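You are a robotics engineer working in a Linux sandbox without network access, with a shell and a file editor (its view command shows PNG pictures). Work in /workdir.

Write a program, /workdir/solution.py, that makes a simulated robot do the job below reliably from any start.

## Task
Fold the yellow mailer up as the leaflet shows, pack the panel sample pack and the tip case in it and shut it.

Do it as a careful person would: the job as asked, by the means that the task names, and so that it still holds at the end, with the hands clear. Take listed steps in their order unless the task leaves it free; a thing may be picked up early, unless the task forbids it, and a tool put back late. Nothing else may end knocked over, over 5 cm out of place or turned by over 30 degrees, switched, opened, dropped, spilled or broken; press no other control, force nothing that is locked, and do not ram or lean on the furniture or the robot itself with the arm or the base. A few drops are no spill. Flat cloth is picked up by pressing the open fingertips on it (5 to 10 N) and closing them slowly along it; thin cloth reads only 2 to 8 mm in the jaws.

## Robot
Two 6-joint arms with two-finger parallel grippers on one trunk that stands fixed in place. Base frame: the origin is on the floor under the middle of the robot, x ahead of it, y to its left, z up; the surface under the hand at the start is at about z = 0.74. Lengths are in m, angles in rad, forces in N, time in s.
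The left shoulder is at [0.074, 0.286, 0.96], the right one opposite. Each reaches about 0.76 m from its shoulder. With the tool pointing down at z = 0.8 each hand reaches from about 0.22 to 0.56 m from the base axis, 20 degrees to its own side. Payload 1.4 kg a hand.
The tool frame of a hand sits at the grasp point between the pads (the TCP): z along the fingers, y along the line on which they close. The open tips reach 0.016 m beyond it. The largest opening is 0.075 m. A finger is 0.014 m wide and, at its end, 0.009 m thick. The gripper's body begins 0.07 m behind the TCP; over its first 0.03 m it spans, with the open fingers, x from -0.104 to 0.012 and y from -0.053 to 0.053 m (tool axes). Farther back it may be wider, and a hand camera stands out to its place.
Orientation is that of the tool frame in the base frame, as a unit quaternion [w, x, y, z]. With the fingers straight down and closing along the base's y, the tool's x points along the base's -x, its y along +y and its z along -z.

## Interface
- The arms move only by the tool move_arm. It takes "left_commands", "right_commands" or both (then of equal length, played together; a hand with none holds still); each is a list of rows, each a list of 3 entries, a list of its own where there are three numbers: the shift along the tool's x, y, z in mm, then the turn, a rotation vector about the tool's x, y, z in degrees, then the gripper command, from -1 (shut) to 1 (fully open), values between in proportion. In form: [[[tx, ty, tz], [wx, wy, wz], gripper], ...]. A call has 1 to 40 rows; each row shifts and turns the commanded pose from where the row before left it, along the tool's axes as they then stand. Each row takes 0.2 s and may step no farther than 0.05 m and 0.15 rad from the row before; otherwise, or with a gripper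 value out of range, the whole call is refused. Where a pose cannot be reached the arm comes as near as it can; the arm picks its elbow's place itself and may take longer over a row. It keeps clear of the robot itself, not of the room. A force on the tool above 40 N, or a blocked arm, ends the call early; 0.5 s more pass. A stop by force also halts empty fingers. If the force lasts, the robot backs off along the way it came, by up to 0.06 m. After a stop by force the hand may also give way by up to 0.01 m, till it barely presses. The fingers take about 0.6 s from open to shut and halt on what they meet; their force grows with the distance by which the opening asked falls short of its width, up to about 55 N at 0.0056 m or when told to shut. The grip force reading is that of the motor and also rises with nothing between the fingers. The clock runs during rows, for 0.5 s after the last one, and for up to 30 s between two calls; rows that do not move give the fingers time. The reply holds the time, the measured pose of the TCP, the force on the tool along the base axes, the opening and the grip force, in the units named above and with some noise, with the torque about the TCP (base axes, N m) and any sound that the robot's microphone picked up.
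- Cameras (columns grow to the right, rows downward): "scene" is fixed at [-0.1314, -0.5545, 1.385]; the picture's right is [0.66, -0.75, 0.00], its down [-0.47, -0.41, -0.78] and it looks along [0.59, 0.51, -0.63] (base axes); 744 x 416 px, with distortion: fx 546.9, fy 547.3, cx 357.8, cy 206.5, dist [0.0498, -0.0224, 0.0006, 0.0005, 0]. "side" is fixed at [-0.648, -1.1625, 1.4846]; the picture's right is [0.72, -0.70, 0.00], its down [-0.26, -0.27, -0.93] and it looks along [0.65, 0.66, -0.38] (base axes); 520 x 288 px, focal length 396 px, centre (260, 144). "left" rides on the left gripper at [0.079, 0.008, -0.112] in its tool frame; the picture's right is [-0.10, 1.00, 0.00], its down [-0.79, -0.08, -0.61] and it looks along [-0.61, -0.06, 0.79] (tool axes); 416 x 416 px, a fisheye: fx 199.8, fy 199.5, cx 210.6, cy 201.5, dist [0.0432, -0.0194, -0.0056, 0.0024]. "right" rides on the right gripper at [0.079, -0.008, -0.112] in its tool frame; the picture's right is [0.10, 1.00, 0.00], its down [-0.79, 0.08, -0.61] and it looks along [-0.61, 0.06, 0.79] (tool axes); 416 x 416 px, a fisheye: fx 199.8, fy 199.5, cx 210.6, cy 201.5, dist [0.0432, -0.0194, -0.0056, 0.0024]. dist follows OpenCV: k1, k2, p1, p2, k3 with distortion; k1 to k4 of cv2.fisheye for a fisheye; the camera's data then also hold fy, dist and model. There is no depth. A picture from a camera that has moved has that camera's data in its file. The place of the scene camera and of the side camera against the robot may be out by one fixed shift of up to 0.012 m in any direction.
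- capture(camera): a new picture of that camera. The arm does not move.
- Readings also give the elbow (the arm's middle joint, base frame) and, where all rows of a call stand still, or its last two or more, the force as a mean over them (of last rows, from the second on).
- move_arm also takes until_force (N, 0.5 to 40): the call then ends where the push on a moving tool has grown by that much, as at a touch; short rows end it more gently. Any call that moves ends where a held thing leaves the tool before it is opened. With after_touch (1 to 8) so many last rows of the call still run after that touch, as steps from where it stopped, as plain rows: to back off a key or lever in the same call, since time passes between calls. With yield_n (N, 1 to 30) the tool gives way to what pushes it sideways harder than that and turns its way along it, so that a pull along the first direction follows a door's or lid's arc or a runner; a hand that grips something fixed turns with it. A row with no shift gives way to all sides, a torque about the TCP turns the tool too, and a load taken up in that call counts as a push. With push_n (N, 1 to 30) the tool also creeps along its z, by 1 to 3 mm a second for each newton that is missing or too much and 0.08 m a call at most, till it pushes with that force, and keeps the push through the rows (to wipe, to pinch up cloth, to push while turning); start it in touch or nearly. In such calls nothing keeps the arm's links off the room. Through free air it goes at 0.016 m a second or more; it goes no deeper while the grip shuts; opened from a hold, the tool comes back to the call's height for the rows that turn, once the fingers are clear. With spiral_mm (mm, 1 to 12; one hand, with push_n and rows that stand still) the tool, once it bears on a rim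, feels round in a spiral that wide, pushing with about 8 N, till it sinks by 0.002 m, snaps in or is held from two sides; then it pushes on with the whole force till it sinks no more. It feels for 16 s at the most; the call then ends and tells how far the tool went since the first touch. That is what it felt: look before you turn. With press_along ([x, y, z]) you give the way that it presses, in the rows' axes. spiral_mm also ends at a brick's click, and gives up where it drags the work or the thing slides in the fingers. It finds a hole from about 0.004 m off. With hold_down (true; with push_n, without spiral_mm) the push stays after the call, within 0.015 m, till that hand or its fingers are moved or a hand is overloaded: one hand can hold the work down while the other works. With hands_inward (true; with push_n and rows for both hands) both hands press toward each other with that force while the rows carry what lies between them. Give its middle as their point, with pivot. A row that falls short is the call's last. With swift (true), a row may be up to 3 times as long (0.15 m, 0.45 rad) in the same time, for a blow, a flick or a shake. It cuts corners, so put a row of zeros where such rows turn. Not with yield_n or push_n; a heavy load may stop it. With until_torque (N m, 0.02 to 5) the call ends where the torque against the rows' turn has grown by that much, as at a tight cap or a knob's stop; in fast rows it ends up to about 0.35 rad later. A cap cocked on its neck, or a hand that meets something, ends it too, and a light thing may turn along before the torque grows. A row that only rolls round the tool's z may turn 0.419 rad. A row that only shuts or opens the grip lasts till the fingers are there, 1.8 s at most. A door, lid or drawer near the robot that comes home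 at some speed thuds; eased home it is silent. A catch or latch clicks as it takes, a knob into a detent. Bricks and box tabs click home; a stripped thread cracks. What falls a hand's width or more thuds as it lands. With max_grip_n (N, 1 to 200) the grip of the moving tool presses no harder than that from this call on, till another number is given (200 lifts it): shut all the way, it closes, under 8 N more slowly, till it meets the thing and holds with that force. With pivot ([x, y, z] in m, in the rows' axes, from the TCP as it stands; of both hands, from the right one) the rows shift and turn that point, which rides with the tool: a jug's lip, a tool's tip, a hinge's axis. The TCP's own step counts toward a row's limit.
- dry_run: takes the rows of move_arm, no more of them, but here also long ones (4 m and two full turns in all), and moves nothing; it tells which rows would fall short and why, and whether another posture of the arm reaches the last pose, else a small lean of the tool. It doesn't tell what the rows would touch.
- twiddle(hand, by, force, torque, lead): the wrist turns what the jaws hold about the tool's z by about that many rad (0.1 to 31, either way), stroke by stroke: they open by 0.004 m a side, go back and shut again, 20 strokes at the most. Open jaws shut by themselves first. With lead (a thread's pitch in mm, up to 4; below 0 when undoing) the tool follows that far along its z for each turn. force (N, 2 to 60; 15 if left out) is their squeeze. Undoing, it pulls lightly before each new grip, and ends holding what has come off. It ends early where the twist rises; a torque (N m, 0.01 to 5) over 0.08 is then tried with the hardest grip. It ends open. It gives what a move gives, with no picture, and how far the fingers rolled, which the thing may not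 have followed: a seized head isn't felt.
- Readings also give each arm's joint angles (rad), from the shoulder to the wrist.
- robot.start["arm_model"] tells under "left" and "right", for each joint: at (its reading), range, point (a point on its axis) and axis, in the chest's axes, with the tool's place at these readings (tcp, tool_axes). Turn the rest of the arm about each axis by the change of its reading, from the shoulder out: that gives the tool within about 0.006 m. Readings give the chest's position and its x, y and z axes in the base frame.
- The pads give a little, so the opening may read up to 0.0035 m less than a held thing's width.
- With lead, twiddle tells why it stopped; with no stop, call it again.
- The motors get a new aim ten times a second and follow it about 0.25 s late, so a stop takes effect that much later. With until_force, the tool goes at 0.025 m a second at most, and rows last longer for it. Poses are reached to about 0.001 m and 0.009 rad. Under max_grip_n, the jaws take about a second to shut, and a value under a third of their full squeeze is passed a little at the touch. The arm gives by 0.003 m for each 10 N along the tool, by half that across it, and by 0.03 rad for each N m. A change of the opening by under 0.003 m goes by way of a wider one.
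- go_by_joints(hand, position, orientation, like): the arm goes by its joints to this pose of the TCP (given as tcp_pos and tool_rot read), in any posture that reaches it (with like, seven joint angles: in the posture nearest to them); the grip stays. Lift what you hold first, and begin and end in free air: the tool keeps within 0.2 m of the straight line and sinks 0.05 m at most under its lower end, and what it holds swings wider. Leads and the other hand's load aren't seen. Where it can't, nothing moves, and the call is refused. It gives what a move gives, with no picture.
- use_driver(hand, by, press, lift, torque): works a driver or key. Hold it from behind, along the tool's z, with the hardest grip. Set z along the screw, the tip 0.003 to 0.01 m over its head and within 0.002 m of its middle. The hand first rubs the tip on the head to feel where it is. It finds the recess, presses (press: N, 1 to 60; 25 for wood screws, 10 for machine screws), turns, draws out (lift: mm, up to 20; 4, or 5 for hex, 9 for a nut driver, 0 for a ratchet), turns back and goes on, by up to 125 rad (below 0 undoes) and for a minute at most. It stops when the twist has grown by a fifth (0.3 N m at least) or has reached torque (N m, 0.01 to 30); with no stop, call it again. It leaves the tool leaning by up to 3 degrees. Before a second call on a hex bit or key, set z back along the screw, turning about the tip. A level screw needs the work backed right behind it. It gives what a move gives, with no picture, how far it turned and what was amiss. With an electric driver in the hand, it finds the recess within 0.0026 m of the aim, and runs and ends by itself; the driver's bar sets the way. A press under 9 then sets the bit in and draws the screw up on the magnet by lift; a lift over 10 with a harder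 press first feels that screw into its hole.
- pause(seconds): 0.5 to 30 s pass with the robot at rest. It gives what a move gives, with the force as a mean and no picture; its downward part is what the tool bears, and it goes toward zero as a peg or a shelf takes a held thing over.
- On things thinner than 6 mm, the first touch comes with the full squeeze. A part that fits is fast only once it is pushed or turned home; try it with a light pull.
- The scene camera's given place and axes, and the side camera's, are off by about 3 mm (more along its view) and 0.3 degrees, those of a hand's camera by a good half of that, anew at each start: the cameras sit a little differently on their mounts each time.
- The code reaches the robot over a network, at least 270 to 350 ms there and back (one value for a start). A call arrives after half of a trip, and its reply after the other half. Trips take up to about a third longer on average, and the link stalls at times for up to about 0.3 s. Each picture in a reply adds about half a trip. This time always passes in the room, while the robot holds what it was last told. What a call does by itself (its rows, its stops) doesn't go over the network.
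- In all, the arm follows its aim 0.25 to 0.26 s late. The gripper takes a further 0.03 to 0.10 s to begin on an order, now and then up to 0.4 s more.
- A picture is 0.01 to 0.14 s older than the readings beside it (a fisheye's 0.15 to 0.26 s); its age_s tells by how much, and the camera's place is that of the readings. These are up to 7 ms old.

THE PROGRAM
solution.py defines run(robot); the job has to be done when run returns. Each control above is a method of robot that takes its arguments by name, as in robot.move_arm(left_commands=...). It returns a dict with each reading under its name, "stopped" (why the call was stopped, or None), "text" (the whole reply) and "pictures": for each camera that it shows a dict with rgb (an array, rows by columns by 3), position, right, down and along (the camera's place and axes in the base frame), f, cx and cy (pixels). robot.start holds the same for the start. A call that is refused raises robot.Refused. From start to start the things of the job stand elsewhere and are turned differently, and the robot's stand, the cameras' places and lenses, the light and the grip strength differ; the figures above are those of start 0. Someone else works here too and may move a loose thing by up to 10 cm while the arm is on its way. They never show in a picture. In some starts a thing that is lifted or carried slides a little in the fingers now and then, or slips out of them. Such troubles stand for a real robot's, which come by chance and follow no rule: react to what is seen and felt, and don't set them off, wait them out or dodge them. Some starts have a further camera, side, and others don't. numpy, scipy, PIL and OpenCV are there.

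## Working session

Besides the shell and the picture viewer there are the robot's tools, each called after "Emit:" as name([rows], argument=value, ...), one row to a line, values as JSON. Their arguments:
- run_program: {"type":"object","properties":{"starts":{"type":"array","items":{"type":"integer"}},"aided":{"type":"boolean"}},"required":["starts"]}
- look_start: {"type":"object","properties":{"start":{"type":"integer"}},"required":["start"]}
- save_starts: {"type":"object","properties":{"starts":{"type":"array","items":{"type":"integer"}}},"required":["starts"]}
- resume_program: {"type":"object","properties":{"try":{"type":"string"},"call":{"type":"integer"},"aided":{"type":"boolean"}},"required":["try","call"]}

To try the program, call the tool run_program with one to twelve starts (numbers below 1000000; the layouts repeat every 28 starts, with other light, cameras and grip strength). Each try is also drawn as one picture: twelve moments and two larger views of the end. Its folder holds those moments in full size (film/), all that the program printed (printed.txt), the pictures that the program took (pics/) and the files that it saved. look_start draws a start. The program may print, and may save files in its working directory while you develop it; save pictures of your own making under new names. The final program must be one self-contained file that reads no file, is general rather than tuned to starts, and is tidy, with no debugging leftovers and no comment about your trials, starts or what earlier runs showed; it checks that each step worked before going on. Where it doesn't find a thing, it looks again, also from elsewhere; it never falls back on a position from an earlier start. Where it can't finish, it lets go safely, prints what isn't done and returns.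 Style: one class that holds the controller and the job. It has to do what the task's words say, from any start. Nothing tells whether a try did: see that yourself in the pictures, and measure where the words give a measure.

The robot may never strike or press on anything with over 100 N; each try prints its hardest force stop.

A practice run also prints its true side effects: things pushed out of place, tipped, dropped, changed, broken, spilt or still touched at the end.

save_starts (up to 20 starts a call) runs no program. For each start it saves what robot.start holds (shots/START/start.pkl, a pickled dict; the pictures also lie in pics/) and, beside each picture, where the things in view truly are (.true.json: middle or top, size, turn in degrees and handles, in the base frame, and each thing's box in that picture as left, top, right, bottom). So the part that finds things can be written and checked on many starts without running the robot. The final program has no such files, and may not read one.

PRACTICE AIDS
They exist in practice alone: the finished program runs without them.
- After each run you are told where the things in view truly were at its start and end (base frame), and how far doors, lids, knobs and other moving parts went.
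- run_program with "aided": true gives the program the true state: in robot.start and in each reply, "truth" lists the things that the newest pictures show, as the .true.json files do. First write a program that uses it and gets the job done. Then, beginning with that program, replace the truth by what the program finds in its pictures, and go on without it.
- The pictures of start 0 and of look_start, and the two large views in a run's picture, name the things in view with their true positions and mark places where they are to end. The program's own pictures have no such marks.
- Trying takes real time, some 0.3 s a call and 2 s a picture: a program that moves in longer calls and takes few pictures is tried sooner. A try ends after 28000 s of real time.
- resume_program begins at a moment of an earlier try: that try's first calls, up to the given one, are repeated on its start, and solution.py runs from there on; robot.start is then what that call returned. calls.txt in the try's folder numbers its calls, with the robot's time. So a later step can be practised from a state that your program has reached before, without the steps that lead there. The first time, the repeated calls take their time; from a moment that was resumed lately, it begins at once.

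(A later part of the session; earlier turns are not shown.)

```bash
cd /workdir && cat src/a_head.py src/b_kin.py src/c_card.py
```

```text
"""Fold a roll-end mailer, pack two items in it and shut it, with two arms.

Lengths are in mm and angles in degrees unless a name says otherwise. The box frame sits
on the table under the middle of the mailer's floor, x to its right, y toward its lid.
The right hand works on the side x > 0 and the left hand on the side x < 0.
"""
import contextlib
import re
from functools import partial
from itertools import islice

import cv2
import numpy as np
from scipy import ndimage
from scipy.spatial import cKDTree
from scipy.spatial.transform import Rotation

HAND = {-1: "left", 1: "right"}
END = {-1: "-", 1: "+"}
JOINTS = [0, 1, 3, 4, 5, 6]
UP = np.array([0.0, 0.0, 1.0])
TIP = 16.0
CARD = 2.7
TABLE_GUESS = 740.0
MAP_CORNER, MAP_STEP, MAP_SIZE = np.array([0.0, -750.0]), 5.0, (190, 290)
ITEMS = {"tip case": (104, 26, 17), "sample pack": (66, 44, 18)}
# Where the fingertips let each item go, in the box frame, and how far the hand leans forward there.
BERTHS = {"tip case": ((4, 27, 14), 18), "sample pack": ((4, -14, 16), 0)}


def mirrored(half):
    return half + [(-x, y) for x, y in half[::-1]]


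# Panels of the flat blank: parent, direction away from the crease, place of the crease
# along that direction, outline. A name that ends in + or - tells the side of the box.
PANELS = {
    "floor": (None, (0, 0), 0, mirrored([(88.2, -54), (88.2, 54)])),
    "front": ("floor", (0, -1), 54, mirrored([(4, -102.5), (9, -106), (11, -112.4), (85, -112.4), (85, -54)])),
    "back": ("floor", (0, 1), 54, mirrored([(85, 54), (85, 113.1)])),
    "lid": ("back", (0, 1), 113.1, mirrored([(77, 113.1), (77, 217.6)])),
    "tuck": ("lid", (0, 1), 217.6,
             mirrored([(72, 217.6), (72, 251), (70.5, 259), (66.2, 265.4), (60, 269.7), (52, 271.2)])),
}
EAR = [(85, 56.8), (131, 57), (134, 60), (134, 96.5), (110, 109.5), (85, 111)]
for _sign, _end in ((1, "+"), (-1, "-")):
    for _name, _parent, _crease, _outline in (
            ("front ear", "front", 85, [(x, -y) for x, y in EAR]),
            ("back ear", "back", 85, EAR),
            ("outer", "floor", 88.2, [(88.2, -55.3), (147.2, -55.3), (147.2, 55.3), (88.2, 55.3)]),
            ("top", "outer" + _end, 147.2, [(147.2, -51), (154.2, -51), (154.2, 51), (147.2, 51)]),
            ("inner", "top" + _end, 154.2,
             [(154.2, -51), (211, -48), (211, -38), (214, -36), (214, -20), (211, -18),
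              (211, 18), (214, 20), (214, 36), (211, 38), (211, 48), (154.2, 51)]),
            ("wing", "lid", 77, [(77, 115.5), (95, 122.5), (105, 131), (115, 143), (126.3, 160),
                                 (126.3, 194.5), (77, 211.8)])):
        PANELS[_name + _end] = (_parent, (_sign, 0), _crease, [(_sign * x, y) for x, y in _outline])
INDEX = {name: i for i, name in enumerate(PANELS)}

# The hands' most demanding poses in each step, for work on the side x > 0: the working (1) or
# the other (-1) hand, its fingertips in the box frame, its facing and its lean.
STEPS = {
    "book": [(1, (50, -76, 24), 0, (0, 0)), (1, (50, 143, 80), 0, (0, 12)), (1, (50, 40, 130), 0, (0, -32)),
             (1, (50, -5, 108), 0, (0, -20)), (-1, (-60, 100, 5), 180, (-38, 14)), (-1, (-130, 100, 110), 180, (-30, 0)),
             (1, (55, -112, 32), 0, (30, 0)), (-1, (-62, 22, 5), 180, (-30, -8))],
    "front": [(1, (55, -112, 32), 0, (30, 0)), (1, (55, -10, 20), 0, (30, 0)), (-1, (-62, 22, 5), 180, (-30, -8))],
    "ears": [(1, (165, 75, 20), -90, (43, -15)), (1, (160, 20, 28), 0, (43, -20)), (1, (55, 35, 18), 0, (43, -20)),
             (1, (165, -66, 20), 0, (43, -12)), (1, (60, -30, 20), 0, (43, 14)), (-1, (-38, -56, 24), 180, (-27, -6))],
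    "roll": [(1, (225, -8, 12), -90, (40, -33)), (1, (64, -8, 76), -90, (35, -33)), (1, (75, -8, 17), -90, (0, -33)),
             (-1, (-85, 22, 30), -90, (0, -44)), (-1, (-85, -8, 35), -90, (0, -33))],
    "pack": [(1, (4, 28, 8), 0, (10, -18)), (1, (4, -13, 22), 0, (10, 0)), (1, (4, 0, 100), 0, (25, -18))],
    "wing": [(1, (150, 70, 105), 0, (55, 0)), (1, (54, 25, 105), 0, (55, 0)), (-1, (-85, -8, 35), -90, (0, -33))],
    "tuck": [(1, (120, 85, 185), -90, (15, -35)), (1, (20, 20, 150), -90, (15, -35)), (-1, (-64, 62, 111), 180, (-66, 0)),
             (-1, (-150, 62, 135), 180, (-66, 0)), (1, (85, -8, 35), -90, (0, -33))],
    "shut": [(1, (0, 50, 205), 0, (25, 0)), (1, (0, 30, 150), 0, (25, -35)), (1, (0, -50, 60), 0, (25, -20))],
}

# Layout of the estimated state: per arm, its joints' offsets, sags and gains and the errors
# of its foot and of its camera's mount; the error of the picture in hand; the box's x, y, z
# and yaw; the angle of every crease.
ARM = {-1: slice(0, 30), 1: slice(30, 60)}
SHOT = slice(60, 66)
BOX = slice(66, 70)
FOLD = 70
ARM_SPREAD = ([.01, .015, .015, .035, .03, .04] + [1e-4, .0015, .004, .01, .006, 1e-4] + [.005, .005, .008, .012, .005, .002]
              + [9, 4, 4] + [.012] * 3 + [1.5] * 3 + [.003] * 3)
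SHOT_SPREAD = [.6] * 3 + [.004] * 3


def turn(vector):
    """Rotation matrix of a rotation vector in radians."""
    angle = np.linalg.norm(vector)
    if angle < 1e-12:
        return np.eye(3)
    x, y, z = np.asarray(vector) / angle
    k = np.array([[0, -z, y], [z, 0, -x], [-y, x, 0]])
    return np.eye(3) + np.sin(angle) * k + (1 - np.cos(angle)) * k @ k


def turn_vector(rotation):
    return Rotation.from_matrix(rotation).as_rotvec()


def frame(rotation=np.eye(3), place=(0, 0, 0)):
    pose = np.eye(4)
    pose[:3, :3], pose[:3, 3] = rotation, place
    return pose


def inverse(pose):
    return frame(pose[:3, :3].T, -pose[:3, :3].T @ pose[:3, 3])


def apply(pose, points):
    """Points moved by a pose, or by each of an array of poses."""
    points = np.asarray(points, float)
    shift = pose[..., None, :3, 3] if pose.ndim > 2 and points.ndim > 1 else pose[..., :3, 3]
    return points @ np.swapaxes(pose[..., :3, :3], -1, -2) + shift


def raised(pose, height):
    return frame(place=UP * height) @ pose


def planar(x, y, z, yaw):
    """Level pose, or an array of them."""
    x, y, z, yaw = np.broadcast_arrays(x, y, z, np.radians(yaw))
    cos, sin, zero = np.cos(yaw), np.sin(yaw), np.zeros(yaw.shape)
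    entries = [cos, -sin, zero, x, sin, cos, zero, y, zero, zero, zero + 1, z, zero, zero, zero, zero + 1]
    return np.stack(entries, -1).reshape(*yaw.shape, 4, 4)


def lattice(*axes):
    return np.stack(np.meshgrid(*axes, indexing="ij"), -1)


def blend(a, b, share):
    rotation = a[:3, :3] @ turn(share * turn_vector(a[:3, :3].T @ b[:3, :3]))
    return frame(rotation, a[:3, 3] + share * (b[:3, 3] - a[:3, 3]))


def polar(angle):
    return np.array([np.cos(np.radians(angle)), np.sin(np.radians(angle))])


def wrap(angle):
    return (angle + 180) % 360 - 180


def tool(tip, facing, lean=(0, 0), across=0.0):
    """Pose of a hand that points down, with its fingertips at `tip`.

    `facing` is the heading of the side that carries the camera, `lean` tips the wrist toward
    (x, y) by that many degrees, and `across` moves the point meant along the jaws' line.
    """
    rotation = turn(np.cross(UP, np.radians([*lean, 0]))) @ turn(UP * np.radians(facing)) @ np.diag([1., -1, -1])
    return frame(rotation, np.asarray(tip, float) - rotation @ (0, across, TIP))


def grip_pose(kind, end, outward=1):
    """Pose in the box frame of a hand that holds the box at one end, with its camera outward (1) or inward (-1)."""
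    if kind == "wall":
        return tool((85 * end, -8, 35), -90, (0, -33))
    if kind == "upright front":
        return tool((38 * end, -56.5, 24), 90 - 90 * end, (27 * end, -6))
    return tool(((56 - 6 * outward) * end, -54, 24), 90 - 90 * end * outward)


def heading(pose):
    return np.degrees(np.arctan2(pose[..., 1, 0], pose[..., 0, 0]))


class Mishap(Exception):
    """Raised where a step has gone wrong and is to be begun again."""


class MailerJob:
    def __init__(self, robot):
        self.robot = robot
        self.reading = robot.start
        self.arms = {side: self.read_arm(robot.start["arm_model"][name]) for side, name in HAND.items()}
        self.command = {side: self.forward(side, self.joints(side)) for side in HAND}
        self.opening = {side: 75.0 for side in HAND}
        self.lead = {side: np.zeros(3) for side in HAND}
        self.mounts = {side: [] for side in HAND}
        self.walls, self.items, self.sizes, self.table_colour = [], {}, dict(ITEMS), {}
        self.holding, self.packed, self.locked, self.moves, self.clicks = {}, set(), set(), dict.fromkeys(ITEMS, 0), 0
        self.explored = False
        self.clutter = self.support = np.full(MAP_SIZE[::-1], 300.0)
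        self.build_card_model()
        self.forget()

    def forget(self):
        """Begin the estimate of the arms' errors and of the blank's place anew."""
        self.state = np.zeros(FOLD + len(PANELS))
        self.state[BOX] = 400, -50, TABLE_GUESS, 0
        self.cov = np.diag(np.square(ARM_SPREAD * 2 + SHOT_SPREAD + [100, 100, 8, 50] + [.3] * len(PANELS)))

    # ------------------------------------------------------------------ kinematics

    def read_arm(self, model):
        chest = frame(np.array(self.reading["chest axes"]).T, np.array(self.reading["chest position"]) * 1000)
        axes = np.array(model["axis"])[JOINTS] @ chest[:3, :3].T
        hand = frame(Rotation.from_matrix(np.array(model["tool_axes"]).T).as_matrix(), np.array(model["tcp"]) * 1000)
        return {"zero": np.array(model["at"])[JOINTS], "range": np.array(model["range"])[JOINTS],
                "points": apply(chest, np.array(model["point"])[JOINTS] * 1000),
                "axes": axes / np.linalg.norm(axes, axis=1)[:, None], "hand": chest @ hand}

    def linkage(self, side, poses):
        """For any number of poses: the angles between the arm's links, and the places of its elbow and wrist."""
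        arm = self.arms[side]
        foot, shoulder, elbow, knuckle, cross, flange = arm["points"]
        wrist = flange + arm["axes"][5] * ((cross - flange) @ arm["axes"][5])
        upper, fore, last = (np.linalg.norm(v) for v in (elbow - shoulder, knuckle - elbow, wrist - knuckle))
        wrist = poses[..., :3, :3] @ apply(inverse(arm["hand"]), wrist) + poses[..., :3, 3]
        bearing = np.arctan2(wrist[..., 1] - foot[1], wrist[..., 0] - foot[0])
        out = np.stack([np.cos(bearing), np.sin(bearing), 0 * bearing], -1)
        left, pointing = np.cross(UP, out), poses[..., :3, 2]
        pitch = np.arctan2((pointing * out).sum(-1), -pointing[..., 2]) - np.pi / 2
        shoulder = foot + out * np.linalg.norm((shoulder - foot)[:2]) + UP * (shoulder - foot)[2]
        far = ((wrist - shoulder) * out).sum(-1) - last * np.cos(pitch)
        high = (wrist - shoulder)[..., 2] - last * np.sin(pitch)
        span = np.hypot(far, high)
        bend = np.arccos(np.clip((span ** 2 - upper ** 2 - fore ** 2) / (2 * upper * fore), -1, 1))
        rise = np.arctan2(high, far) + np.arctan2(fore * np.sin(bend), upper + fore * np.cos(bend))
        back = np.cross(left, pointing)
        roll = np.arctan2(-(poses[..., :3, 1] * back).sum(-1), (poses[..., :3, 0] * back).sum(-1))
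        angles = [bearing, rise, bend, pitch - rise + bend, np.arcsin((pointing * left).sum(-1)), roll]
        elbow = shoulder + upper * (out * np.cos(rise)[..., None] + UP * np.sin(rise)[..., None])
        return np.stack(angles, -1), elbow, wrist

    def postures(self, side, poses):
        """Joint angles for any number of poses, whether or not they are within the joints' ranges."""
        arm = self.arms[side]
        if "signs" not in arm:
            arm["angles"] = self.linkage(side, arm["hand"])[0]
            nudged = np.array([self.forward(side, arm["zero"] + .02 * step) for step in np.eye(6)])
            arm["signs"] = np.sign(np.diag(self.linkage(side, nudged)[0] - arm["angles"]))
        return arm["zero"] + arm["signs"] * (self.linkage(side, poses)[0] - arm["angles"])

    def joints(self, side):
        return np.array(self.reading[HAND[side] + "_joint angles"])[JOINTS]

    def chain(self, side, joints):
        """Pose of the TCP, and the points and axes of the joints."""
        arm, pose, points, axes = self.arms[side], np.eye(4), [], []
        for point, axis, angle in zip(arm["points"], arm["axes"], joints - arm["zero"]):
            points.append(pose[:3, :3] @ point + pose[:3, 3])
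            axes.append(pose[:3, :3] @ axis)
            rotation = turn(axis * angle)
            pose = pose @ frame(rotation, point - rotation @ point)
        return pose @ arm["hand"], np.array(points), np.array(axes)

    def forward(self, side, joints):
        return self.chain(side, joints)[0]

    def solve(self, side, goal, joints, margin=0.03):
        """Joint angles nearest to a pose, and by how much (about mm) they miss it."""
        low, high = self.arms[side]["range"].T
        miss = np.inf
        for _ in range(40):
            pose, points, axes = self.chain(side, joints)
            error = np.r_[goal[:3, 3] - pose[:3, 3], 200 * turn_vector(goal[:3, :3] @ pose[:3, :3].T)]
            before, miss = miss, np.linalg.norm(error)
            if miss < 0.02 or abs(before - miss) < 0.01:
                break
            jacobian = np.vstack([np.cross(axes, pose[:3, 3] - points).T, 200 * axes.T])
            step = np.linalg.solve(jacobian.T @ jacobian + 30 * np.eye(6), jacobian.T @ error)
            joints = np.clip(joints + step * min(1, 0.4 / np.abs(step).max()), low + margin, high - margin)
        return joints, miss

    def weight_torques(self, side, joints):
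        pose, points, axes = self.chain(side, joints)
        middles = [(points[1] + points[2]) / 2, (points[2] + points[3]) / 2, (points[3] + points[4]) / 2,
                   points[5], apply(pose, (-44, 0, -90))]
        torques = np.zeros(6)
        for link, (mass, middle) in enumerate(zip((1.5, 1.0, .45, .4, .6), middles), 2):
            lever = (middle - points[:link]) / 1000
            torques[:link] -= 9.8 * mass * (axes[:link, 0] * lever[:, 1] - axes[:link, 1] * lever[:, 0])
        return torques

    def arm_errors(self, side, joints, torques, state):
        """By how much the joints truly stand beyond their readings, and how the arm's foot is displaced."""
        errors, foot = state[ARM[side]], self.arms[side]["points"][0]
        tilt = turn(errors[21:24])
        return (errors[:6] + errors[6:12] * torques + errors[12:18] * (joints - (.6 * side, .9, 1.4, 1, 1.57, 0)),
                frame(tilt, foot + errors[18:21] - tilt @ foot))

    def corrected(self, side, joints, torques, state):
        beyond, foot = self.arm_errors(side, joints, torques, state)
        return foot @ self.forward(side, joints + beyond)

    def true_pose(self, side):
        joints = self.joints(side)
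        return self.corrected(side, joints, self.weight_torques(side, joints), self.state)

    def box(self, state=None):
        return planar(*(self.state if state is None else state)[BOX])

    def where(self, side, across=0.0):
        """Place of the fingertips in the box frame."""
        return apply(inverse(self.box()) @ self.true_pose(side), (0, across, TIP))

    # ------------------------------------------------------------------ model of the card

    def build_card_model(self):
        """A map of the blank's panels, samples along their edges and samples of their faces."""
        self.panel_map = np.full((800, 900), -1, np.int16)
        for i, (_, _, _, outline) in enumerate(PANELS.values()):
            cv2.fillPoly(self.panel_map, [np.int32(np.round((np.array(outline) + (225, 120)) * 2))], i)
        outlines = [(i, panel[3]) for i, panel in enumerate(PANELS.values())]
        owners, points, normals = [], [], []
        for i, outline in outlines:
            corners = np.array(outline, float)
            spin = np.sign(cv2.contourArea(corners.astype("f4"), True))
            for a, b in zip(corners, np.roll(corners, -1, 0)):
                length = np.linalg.norm(b - a)
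                count = int(length / 6 + .3)
                for k in range(count):
                    owners.append(i)
                    points.append([*(a + (b - a) * (k + .5) / count), CARD / 2])
                    normals.append([spin * (b - a)[1] / length, -spin * (b - a)[0] / length, 0])
        cut = list(self.panel_at(np.array(points) + np.array(normals)) < 0)
        for x, outward in ((79.3, 1), (83.7, -1), (-79.3, -1), (-83.7, 1)):
            for y in (-35, -29, -23, 23, 29, 35):
                owners.append(0)
                points.append([x, y, CARD / 2])
                normals.append([outward, 0, 0])
                cut.append(True)
        self.edge_owner, self.edge_point = np.array(owners), np.array(points)
        self.edge_normal, self.edge_cut = np.array(normals, float), np.array(cut)
        self.edge_slot = (self.edge_owner == 0) & self.edge_cut & (np.abs(self.edge_point[:, 1]) < 40)
        grid = np.array([(x, y, CARD / 2) for x in np.arange(-204, 205, 17) for y in np.arange(-106, 270, 17)])
        self.face_point = grid[self.panel_at(grid) >= 0]
        self.face_owner = self.panel_at(self.face_point)

    def panel_at(self, flat):
        column, row = np.int32(np.round((np.clip(flat[..., :2], (-224, -119), (224, 279)) + (225, 120)) * 2)).T
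        return self.panel_map[row, column].T

    def panel_frames(self, state):
        """For each panel, the map from the flat blank to the box frame."""
        frames = [np.eye(4)]
        for (parent, way, crease, _), angle in zip(list(PANELS.values())[1:], state[FOLD + 1:]):
            rotation = turn(np.radians(angle) * np.array([way[1], -way[0], 0]))
            pivot = np.array([way[0] * crease, way[1] * crease, CARD / 2])
            frames.append(frames[INDEX[parent]] @ frame(rotation, pivot - rotation @ pivot))
        return np.array(frames)

    @staticmethod
    def folded(frames, owners, flat):
        return np.einsum("nij,nj->ni", frames[owners, :3, :3], flat) + frames[owners, :3, 3]

    def first_hit(self, frames, eye, points, skip):
        """Share of the way from the eye to each point at which the sight line meets card."""
        rotations = frames[:, :3, :3]
        eyes = np.einsum("pji,pj->pi", rotations, eye - frames[:, :3, 3])
        rays = np.einsum("pji,nj->pni", rotations, points - eye)
        share = (CARD / 2 - eyes[:, None, 2]) / (rays[..., 2] + 1e-9)
        panels = np.arange(len(frames))[:, None]
        meets = (self.panel_at(eyes[:, None] + share[..., None] * rays) == panels) & (share > 0) & (panels != skip)
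        return np.where(meets, share, np.inf).min(0)

    def angle(self, name):
        return self.state[FOLD + INDEX[name]]

    def loosen(self, index, spread, value=None):
        """Forget how well one entry of the state is known, and perhaps set it."""
        if value is not None:
            self.state[index] = value
            self.cov[index], self.cov[:, index] = 0, 0
        self.cov[index, index] += spread ** 2

    def expect(self, name, angle, spread):
        self.loosen(FOLD + INDEX[name], spread, angle)

    def box_may_have_moved(self, shift, yaw):
        for offset, spread in ((0, shift), (1, shift), (3, yaw)):
            self.loosen(BOX.start + offset, spread)
```

```bash
cd /workdir && cat src/d_cam.py src/e_move.py
```

```text
    # ------------------------------------------------------------------ pictures

    def snap(self, side):
        return self.make_shot(side, self.robot.capture(camera=HAND[side])["pictures"][HAND[side]])

    def make_shot(self, side, picture):
        """A hand camera's picture with all that is needed to measure in it."""
        joints = self.joints(side)
        axes = Rotation.from_matrix(np.c_[picture["right"], picture["down"], picture["along"]]).as_matrix()
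        self.mounts[side].append(inverse(self.forward(side, joints)) @ frame(axes, np.array(picture["position"]) * 1000))
        rgb = picture["rgb"].astype("f4")
        shot = {"side": side, "joints": joints, "torques": self.weight_torques(side, joints), "rgb": rgb,
                "lens": picture, "mount": self.mount(side), "error": np.zeros(6)}
        shot["hidden"] = self.robot_mask(shot)
        chroma = np.minimum(rgb[..., 0], rgb[..., 1]) - rgb[..., 2]
        shot["card"] = (chroma > .3 * rgb.max(2) + 6) & (rgb[..., 0] > rgb[..., 1])
        plain = ~ndimage.binary_fill_holes((rgb.min(2) < .45 * rgb.max(2)) | (rgb.max(2) < 45) & ~shot["hidden"] | shot["card"])
        shot["evidence"] = np.where(shot["hidden"], 0, np.where(shot["card"], 1, -1 * plain)).astype("f4")
        shot["yellow"] = cv2.GaussianBlur(chroma, (0, 0), .6) / (np.median(chroma[shot["card"]]) if shot["card"].any() else 100)
        return shot

    def mount(self, side):
        mounts = np.array(self.mounts[side])
        return frame(Rotation.from_matrix(mounts[:, :3, :3]).mean().as_matrix(), mounts[:, :3, 3].mean(0))

    def camera(self, shot, state=None, error=None):
        """True pose of a picture's camera in the base frame."""
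        state = self.state if state is None else state
        side = shot["side"]
        hand = self.corrected(side, shot["joints"], shot["torques"], state)
        error = state[ARM[side]][24:] + (shot["error"] if error is None else error)
        return hand @ shot["mount"] @ frame(turn(error[3:]), error[:3])

    @staticmethod
    def project(shot, points):
        """Pixels of points given in the camera's frame."""
        lens = shot["lens"]
        radius = np.hypot(points[..., 0], points[..., 1]) + 1e-9
        theta = np.minimum(np.arctan2(radius, points[..., 2]), 1.35)
        scale = theta * np.polyval([*lens["dist"][::-1], 1], theta ** 2) / radius
        return points[..., :2] * scale[..., None] * (lens["f"], lens["fy"]) + (lens["cx"], lens["cy"])

    @staticmethod
    def lookup(image, pixels):
        column = np.clip(np.rint(pixels[..., 0]), 0, image.shape[1] - 1).astype(int)
        return image[np.clip(np.rint(pixels[..., 1]), 0, image.shape[0] - 1).astype(int), column]

    @staticmethod
    def hand_parts(side, opening):
        """Corners of the convex parts of a hand, in its tool frame."""
        def slabs(*levels):
            return np.array([(x, y, z) for xs, ys, z in levels for x in xs for y in ys], float)
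        parts = []
        for sign in (1, -1):
            near, mid, far = (sign * (opening / 2 + np.array([0, t])) for t in (5, 17, 23))
            parts.append(slabs(((-7, 6), near, TIP), ((-45, 10), mid, -35)))
            parts.append(slabs(((-45, 10), mid, -35), ((-85, 12), far, -68)))
        parts.append(slabs(((-104, 12), (-53, 53), -70), ((-104, 12), (-53, 53), -100)))
        parts.append(slabs(((-76, -12), (-32, 32), -100), ((-76, -12), (-32, 32), -215)))
        lens = (-8 * side - 14, -8 * side + 14)
        parts.append(slabs(((-20, 96), lens, -105), ((-20, 96), lens, -138)))
        return parts

    def robot_mask(self, shot):
        """Pixels that show the robot's hands or lie outside the lens's circle."""
        side, (rows, columns) = shot["side"], shot["rgb"].shape[:2]
        mask = np.ones((rows, columns), "u1")
        cv2.circle(mask, (columns // 2, rows // 2), int(.54 * rows), 0, -1)
        cv2.rectangle(mask, (0, 0), (columns - 1, rows - 1), 1, 3)
        width = {s: self.reading[HAND[s] + "_gripper_width"] * 1000 for s in HAND}
        parts = [apply(inverse(shot["mount"]), part) for part in self.hand_parts(side, width[side])[:6]]
        if self.holding.get(side, (None,))[0] in ITEMS:
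            size = np.array(self.sizes[self.holding[side][0]]) + (6, 6, 16)
            parts.append(apply(inverse(shot["mount"]), lattice(*[(-.5, .5)] * 3).reshape(-1, 3) * size + (0, 0, 12)))
        view, points = inverse(self.camera(shot)), self.chain(-side, self.joints(-side))[1]
        parts += [apply(view @ self.true_pose(-side), part) for part in self.hand_parts(-side, width[-side])]
        ball = np.vstack([np.eye(3), -np.eye(3)]) * 48
        parts += [apply(view, np.vstack([points[k] + ball, points[k + 1] + ball])) for k in (1, 2, 3, 4)]
        parts += [apply(view, lattice((-90, 170), (y, y + 110), (790, 848)).reshape(-1, 3)) for y in range(-440, 440, 110)]
        for part in parts:
            dense = np.vstack([(part[:, None] * t + part[None] * (1 - t)).reshape(-1, 3) for t in (0, .25, .5)])
            dense = dense[dense[:, 2] > .2 * np.linalg.norm(dense, axis=1)]
            if len(dense):
                cv2.fillConvexPoly(mask, cv2.convexHull(np.int32(self.project(shot, dense))), 1)
        return cv2.dilate(mask, np.ones((5, 5), "u1")) > 0

    # ------------------------------------------------------------------ fitting the card to pictures

    def seen_edges(self, shot, state, error=None):
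        """The edge samples that a picture should show: panels, flat places, pixels, outward normals."""
        view = inverse(self.camera(shot, state, error)) @ self.box(state)
        eye, frames, owners = inverse(view)[:3, 3], self.panel_frames(state), self.edge_owner
        rotations = frames[owners, :3, :3]
        sight = eye - self.folded(frames, owners, self.edge_point)
        distance = np.linalg.norm(sight, axis=1)
        sight = np.einsum("nji,nj->ni", rotations, sight / distance[:, None])
        flat = self.edge_point + np.sign(sight[:, 2:]) * UP * CARD / 2
        points = self.folded(frames, owners, flat)
        outward = np.einsum("nij,nj->ni", rotations, self.edge_normal)
        along = np.cross(rotations[:, :, 2], outward)
        pixels = self.project(shot, apply(view, points))
        tangent = self.project(shot, apply(view, points + .1 * along)) - pixels
        normal = np.c_[-tangent[:, 1], tangent[:, 0]] / (np.linalg.norm(tangent, axis=1)[:, None] + 1e-9)
        normal *= np.sign(((self.project(shot, apply(view, points + .1 * outward)) - pixels) * normal).sum(1))[:, None]
        covered = self.first_hit(frames, eye, points - outward, owners) < 1
        backed = np.isfinite(self.first_hit(frames, eye, points + 3 * outward, owners))
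        dark_rim = self.edge_cut & ((self.edge_normal * sight).sum(1) * CARD * shot["lens"]["f"] / distance > .8)
        good = ~covered & (~backed | dark_rim | self.edge_slot) & (np.abs(sight[:, 2]) > .13)
        good &= ~self.lookup(shot["hidden"], pixels) & (points[:, 2] > -1)
        return owners[good], flat[good], pixels[good], normal[good]

    def edge_strength(self, shot, pixels, normals, reach):
        """Offsets along the normals, and how sharply the yellow ends at each of them."""
        offsets = np.arange(-reach - 1, reach + 1.01, .5)
        line = (pixels[:, None] + offsets[None, :, None] * normals[:, None]).astype("f4")
        yellow = cv2.remap(shot["yellow"], line[..., 0], line[..., 1], cv2.INTER_LINEAR)
        drop = (yellow[:, :-4] - yellow[:, 4:]) * (yellow[:, :-4] > .35)
        return offsets[2:-2], np.where(self.lookup(shot["hidden"], line[:, 2:-2]), 0, drop)

    def silhouette(self, shot, state):
        """Points of the box frame that should look like card (+1) and points that should not (-1)."""
        frames, eye = self.panel_frames(state), (inverse(self.box(state)) @ self.camera(shot, state))[:3, 3]
        owners, points, normals = self.edge_owner[::3], self.edge_point[::3], self.edge_normal[::3]
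        beside = self.folded(frames, owners, points + 7 * normals)
        bare = np.isinf(self.first_hit(frames, eye, beside, -1)) & (beside[:, 2] > -1)
        within = np.vstack([self.folded(frames, owners, points - 6 * normals)[bare],
                            self.folded(frames, self.face_owner[::3], self.face_point[::3])])
        return np.vstack([within, beside[bare]]), np.r_[np.ones(len(within)), -np.ones(bare.sum())]

    def search(self, shot, shift, yaw):
        """The state with the box where its outline fits a picture best, and a score of that fit."""
        points, signs = self.silhouette(shot, self.state)
        evidence = cv2.GaussianBlur(shot["evidence"], (0, 0), 1.5)
        view, state = inverse(self.camera(shot)), self.state.copy()
        shifts, yaws = (size * np.arange(-(reach // size), reach // size + 1) for reach, size in ((shift, 24), (yaw, 10)))
        score = lambda places: self.lookup(evidence, self.project(shot, apply(view @ planar(*places.T), points))) @ signs
        state[BOX], best = self.refine(score, state[BOX] + lattice(shifts, shifts, 0, yaws).reshape(-1, 4), np.array([24.0, 24, 0, 10]))
        return state, best / len(points)

    @staticmethod
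    def refine(score, places, step):
        """From a coarse grid of places (x, y, z, yaw), close in on the one that scores best."""
        for _ in range(6):
            scores = np.concatenate([score(part) for part in np.array_split(places, len(places) // 2000 + 1)])
            best, step = places[np.argsort(-scores)[:12]], step / 2
            places = best[:, None] + step * lattice((-1, 0, 1), (-1, 0, 1), 0, (-1, 0, 1)).reshape(-1, 4)
            places = np.unique(places.reshape(-1, 4), axis=0)
        return best[0], scores.max()

    def fit(self, shot, start=None):
        """Update the state from the card's edges in a picture. Gives the share of edges found."""
        for index, spread in zip(range(SHOT.start, SHOT.stop), SHOT_SPREAD):
            self.loosen(index, spread, 0)
        free = np.r_[ARM[shot["side"]], SHOT, BOX, FOLD + 1:len(self.state)]
        spreads, prior = np.sqrt(np.diag(self.cov)), np.linalg.inv(self.cov)
        state, information, found = (self.state if start is None else start).copy(), prior, 0.0
        state[SHOT] = 0
        for widest in (20, 14, 10, 7, 5, 3, 3):
            owners, flat, pixels, normals = self.seen_edges(shot, state, state[SHOT])
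            if len(owners) < 12:
                return 0.0
            jacobian = np.zeros((len(owners), len(state)))
            points = self.folded(self.panel_frames(state), owners, flat)
            view = inverse(self.camera(shot, state, state[SHOT])) @ self.box(state)
            for index in free:
                nudged, step = state.copy(), 1e-3 * spreads[index]
                nudged[index] += step
                if index > FOLD:
                    moved = apply(view, self.folded(self.panel_frames(nudged), owners, flat))
                else:
                    moved = apply(inverse(self.camera(shot, nudged, nudged[SHOT])) @ self.box(nudged), points)
                jacobian[:, index] = ((self.project(shot, moved) - pixels) * normals).sum(1) / step
            reach = np.clip(2 + 3 * np.sqrt(((jacobian @ self.cov) * jacobian).sum(1)), 3, widest)
            offsets, drop = self.edge_strength(shot, pixels, normals, widest)
            weighted = np.minimum(drop, .3 + .3 * drop) * np.maximum(1 - .6 * (offsets / reach[:, None]) ** 2, 0)
            weighted[np.abs(offsets) > reach[:, None]] = 0
            best = np.clip(weighted.argmax(1), 2, len(offsets) - 3)[:, None] + np.arange(-2, 3)
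            near = np.maximum(np.take_along_axis(drop, best, 1), 0) ** 3 + 1e-9
            miss, strong = (near * offsets[best]).sum(1) / near.sum(1), weighted.max(1) > .1
            change = np.zeros(len(state))
            for _ in range(5):
                weights = strong / (1 + ((miss - jacobian @ change) / np.maximum(.7, reach / 4)) ** 2) / 1.5 ** 2
                information = prior + (jacobian.T * weights) @ jacobian
                change = np.linalg.solve(information, jacobian.T @ (weights * miss) + prior @ (self.state - state))
            state += change
            found = np.mean(strong & (np.abs(miss - jacobian @ change) < 1.2))
        if found > .5:
            cov = np.linalg.inv(information)
            self.state, self.cov, shot["error"] = state, (cov + cov.T) / 2, state[SHOT].copy()
        return found

    def outline(self, shot, state):
        """The pixels that the card would cover."""
        points = self.folded(self.panel_frames(state), self.edge_owner, self.edge_point)
        pixels = np.int32(4 * self.project(shot, apply(inverse(self.camera(shot, state)) @ self.box(state), points)))
        mask = np.zeros(shot["card"].shape, "u1")
        for index in range(len(PANELS)):
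            cv2.fillPoly(mask, [pixels[(self.edge_owner == index) & ~self.edge_slot]], 1, shift=2)
        return mask > 0

    def agreement(self, shot, state):
        """How well a state explains a picture: card where there should be card, and edges where there should be edges."""
        pixels, normals = self.seen_edges(shot, state)[2:]
        edges = np.clip(self.edge_strength(shot, pixels, normals, 2)[1].max(1), 0, .25) * 4 - .5 if len(pixels) else 0
        return np.sum(edges) / 2 + shot["evidence"][self.outline(shot, state)].sum() / 40

    def misfit(self, shot):
        """How much of the card's outline, and of the card seen there, is not covered by the other."""
        mask = self.outline(shot, self.state)
        labels = ndimage.label(ndimage.binary_opening(shot["evidence"] > 0, np.ones((3, 3))))[0]
        shares = np.bincount(labels[mask], minlength=labels.max() + 1) / np.bincount(labels.ravel())
        seen = (shares > .3)[labels] & (labels > 0)
        wrong = ndimage.binary_opening(mask & (shot["evidence"] < 0) | seen & ~mask, np.ones((5, 5)))
        return wrong.sum() / ((mask & (shot["evidence"] != 0)).sum() + 2000)

    def scan(self, shot, name):
        """Try a crease at every angle, and take one that explains the picture clearly better."""
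        angles, scores, state = np.r_[self.angle(name), -21:130:7], [], self.state.copy()
        for state[FOLD + INDEX[name]] in angles:
            scores.append(self.agreement(shot, state))
        if max(scores) > scores[0] + 4:
            self.expect(name, angles[np.argmax(scores)], 6)

    def match(self, shot, touched=()):
        """Update the state from a picture, also where the box has moved or creases stand otherwise than expected.

        Gives the share of the card's outline that stays unexplained.
        """
        prior, results, loose = (self.state, self.cov), [], self.loose_creases()
        guesses = [(0, 0, (), 0), (0, 0, touched, 3), (24, 10, touched, 8), (0, 0, loose, 12), (130, 40, loose, 25)]
        for shift, yaw, names, handicap in guesses[:4 if any(grip[0] not in ITEMS for grip in self.holding.values()) else 5]:
            self.state, self.cov = prior[0].copy(), prior[1].copy()
            for _ in range(1 + (shift > 0)):
                self.state = self.search(shot, shift, yaw)[0] if shift else self.state
                for name in names:
                    self.scan(shot, name)
            if results and (self.state == prior[0]).all():
                if wrong < .02 and sound:
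                    break
                continue
            self.box_may_have_moved(min(shift, 8), min(yaw, 4))
            start, information = self.state.copy(), np.linalg.inv(self.cov)
            found = self.fit(shot)
            change = self.state - start
            change[SHOT] = 0
            surprise = change @ information @ change
            score = self.agreement(shot, self.state) - handicap - surprise / 2 - 60 * (found <= .5)
            results.append((score, self.misfit(shot), surprise < 12 and found > .55, self.state, self.cov))
            _, wrong, sound, self.state, self.cov = max(results, key=lambda result: result[0])
            if (handicap or not touched) and wrong < (.02 if sound else .04 * (shift > 0)):
                break
        self.why = [(round(r[0]), round(float(r[1]), 3)) for r in results]
        return wrong

    def loose_creases(self):
        """The creases that no finished side wall holds."""
        held = [name + END[side] for side in self.locked for name in ("front ear", "back ear", "outer", "top", "inner")]
        return [name for name in list(PANELS)[1:] if name not in held + ["front", "back"] * len(self.locked)]

    # ------------------------------------------------------------------ moving

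    def at(self, tip, facing, lean=(0, 0), across=0.0):
        """A hand's pose in the base frame, from its pose at the box."""
        return self.box() @ tool(tip, facing, lean, across)

    def posture(self, side, goal, margin=0.03):
        return self.solve(side, goal, self.postures(side, goal), margin)

    def aim(self, side, goal):
        """The pose to command so that the hand truly comes to the goal."""
        joints = self.posture(side, goal, -.05)[0]
        command = goal
        for _ in range(2):
            actual = self.corrected(side, joints, self.weight_torques(side, joints), self.state)
            command = self.forward(side, joints) @ inverse(actual) @ goal
            joints = self.solve(side, command, joints, -.05)[0]
        return command

    def rebase(self, side):
        """Take the measured pose for the commanded one; right only while the hand is free."""
        self.command[side] = self.forward(side, self.joints(side))

    def play(self, side, path, **options):
        """Run a list of (commanded pose, opening)."""
        while path:
            rows = []
            for pose, self.opening[side] in path[:40]:
                step, self.command[side] = inverse(self.command[side]) @ pose, pose
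                rows.append([step[:3, 3].tolist(), np.degrees(turn_vector(step[:3, :3])).tolist(),
                             float(np.clip(self.opening[side] / 37.5 - 1, -1, 1))])
            self.reading = self.robot.move_arm(**{HAND[side] + "_commands": rows}, **options)
            stopped, path, played = self.reading["stopped"], path[40:], path[:40]
            self.clicks += self.reading["text"].count("click")
            short = re.findall(r"short by ([\d.]+) m and ([\d.]+) rad", self.reading["text"])
            if stopped or short:
                self.rebase(side)
            if stopped and "left the tool" in stopped and side not in self.holding:
                path = played[int(re.search(r"row (\d+)", stopped)[1]):] + path
                if path:
                    path = [(blend(self.command[side], path[0][0], .5), path[0][1])] + path
            elif stopped:
                raise Mishap(stopped.split(";")[0])
            elif any(float(way) > .013 or float(angle) > .13 for way, angle in short):
                raise Mishap(f"the {HAND[side]} arm fell short")

    @staticmethod
    def apart(a, b):
        """How far (about mm) two poses lie from each other."""
        return np.linalg.norm(np.r_[a[:3, 3] - b[:3, 3], 100 * turn_vector(a[:3, :3].T @ b[:3, :3])])

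    def line(self, side, goals, step=10.0, opening=None):
        """Rows through the goals in straight lines. A goal may come with an opening of its own."""
        path, pose, width = [], self.command[side], self.opening[side] if opening is None else opening
        for goal in goals:
            goal, wanted = goal if isinstance(goal, tuple) else (goal, width)
            target = self.aim(side, goal)
            change = inverse(pose) @ target
            count = max(1, int(np.ceil(max(np.linalg.norm(change[:3, 3]) / step,
                                           np.linalg.norm(turn_vector(change[:3, :3])) / .11))))
            path += [(blend(pose, target, k / count), width + (wanted - width) * k / count) for k in range(1, count + 1)]
            pose, width = target, wanted
        return path

    def move(self, side, *goals, step=10.0, opening=None, **options):
        self.play(side, self.line(side, goals, step, opening), **options)

    def stay(self, side, rows, opening=None, **options):
        self.play(side, [(self.command[side], self.opening[side] if opening is None else opening)] * rows, **options)

    def sweep(self, side, goals):
        """Commanded poses through the goals by the joints, for long moves in free air."""
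        path, joints = [], self.joints(side)
        for goal in goals:
            target, start = self.posture(side, self.aim(side, goal))[0], joints
            for count in range(1, 80):
                poses = [self.forward(side, start + (target - start) * k / count) for k in range(count + 1)]
                steps = [inverse(a) @ b for a, b in zip(poses, poses[1:])]
                if all(np.linalg.norm(s[:3, 3]) < 36 and np.trace(s[:3, :3]) > 1 + 2 * np.cos(.13) for s in steps):
                    break
            path, joints = path + poses[1:] + poses[-1:], target

    def travel(self, side, goal, opening=None):
        """Go to a pose through free air, by a higher way if the direct one passes too near something."""
        self.rebase(side)
        start, opening = self.true_pose(side), self.opening[side] if opening is None else opening
        lifted = lambda pose, height: raised(pose, max(0, self.state[BOX][2] + height - pose[2, 3]))
        wide = max(opening, self.opening[side])
        margin = lambda poses: np.minimum(self.hand_room(side, poses, wide), self.ease(side, poses) + 15)
        needed, best = min(22, *margin(np.array([start, goal]))) - 6, None
        for vias in ([], *([lifted(start, height), lifted(goal, height)] for height in (120, 190, 260)),
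                     [lifted(start, 200), self.perch(side), lifted(goal, 200)]):
            path = self.sweep(side, vias + [goal])
            between = np.array([blend(a, b, share) for a, b in zip(path, path[1:]) for share in (.5, 1)])
            least = margin(between @ inverse(self.command[side]) @ start).min()
            if best is None or least > best[0] + 2:
                best = least, path
            if least >= needed:
                break
        self.play(side, [(pose, opening) for pose in best[1]])

    def perch(self, side):
        """Where a hand waits: drawn in, and as far to its own side as the walls allow once they are known."""
        if not self.walls and side < 0:
            return self.arms[side]["hand"]
        bearings = -side * np.arange(15, -51, -5) if self.walls else np.array([-15])
        poses = planar(*self.arms[side]["points"][0, :2], 0, bearings) @ tool((190, 0, 1050), 180, (-30, 0))
        return poses[np.argmax(np.minimum(self.ease(side, poses), 22))]

    def park(self, side):
        self.let_go(side)
        if self.apart(self.true_pose(side), self.perch(side)) > 30:
            self.travel(side, self.perch(side))

    def rise(self, side, height):
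        """Straight up, till the fingertips are that high over the table."""
        self.rebase(side)
        self.move(side, raised(self.true_pose(side), max(0.0, height - self.where(side)[2])), step=20)

    def settle(self, side, goal, tolerance=1.0):
        """In free air, correct what the soft joints have left over."""
        for _ in range(3):
            self.rebase(side)
            if np.linalg.norm(apply(self.true_pose(side), (0, 0, TIP)) - apply(goal, (0, 0, TIP))) < tolerance:
                break
            self.move(side, goal)
        self.rebase(side)

    def wait(self, seconds):
        self.reading = self.robot.pause(seconds=seconds)

    def width(self, side):
        return self.reading[HAND[side] + "_gripper_width"] * 1000

    def push(self, side, rows, force, **options):
        """Stand still and press straight down."""
        self.stay(side, rows, push_n=force, press_along=self.downward(side), **options)

    def downward(self, side):
        return (-self.true_pose(side)[2, :3]).tolist()

    def touch_down(self, side, force):
        """From just above the card, come down on it softly and then press."""
        self.push(side, 7, 4)
        self.push(side, 4, force)

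    def press_down(self, side, force=12):
        """Press down, and keep pressing while the other hand works."""
        self.touch_down(side, force)
        self.push(side, 2, force, hold_down=True)

    def follow(self, side, goals, tolerance=3.0, most=25, holder=None):
        """Against a load, lead the soft arm through goals that ride with the box, which another hand may hold."""
        goals = [goal if isinstance(goal, tuple) else (goal, self.opening[side]) for goal in goals]
        goals = [(inverse(self.box()) @ pose, opening) for pose, opening in goals]
        hold = inverse(self.true_pose(holder)) @ self.box() if holder else None
        for pose, opening in goals:
            for _ in range(3):
                self.move(side, (frame(place=self.lead[side]) @ self.box() @ pose, opening), step=6)
                if holder:
                    self.set_box(self.true_pose(holder) @ hold)
                missing = apply(self.box() @ pose, (0, 0, TIP)) - apply(self.true_pose(side), (0, 0, TIP))
                lead = self.lead[side] + missing * (1, 1, .6)
                self.lead[side] = lead * min(1, most / np.linalg.norm(lead))
                if np.linalg.norm(missing) < tolerance:
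                    break

    def set_box(self, pose):
        self.state[BOX] += (*(pose[:2, 3] - self.state[BOX][:2]), 0, wrap(heading(pose) - self.state[BOX][3]))
```

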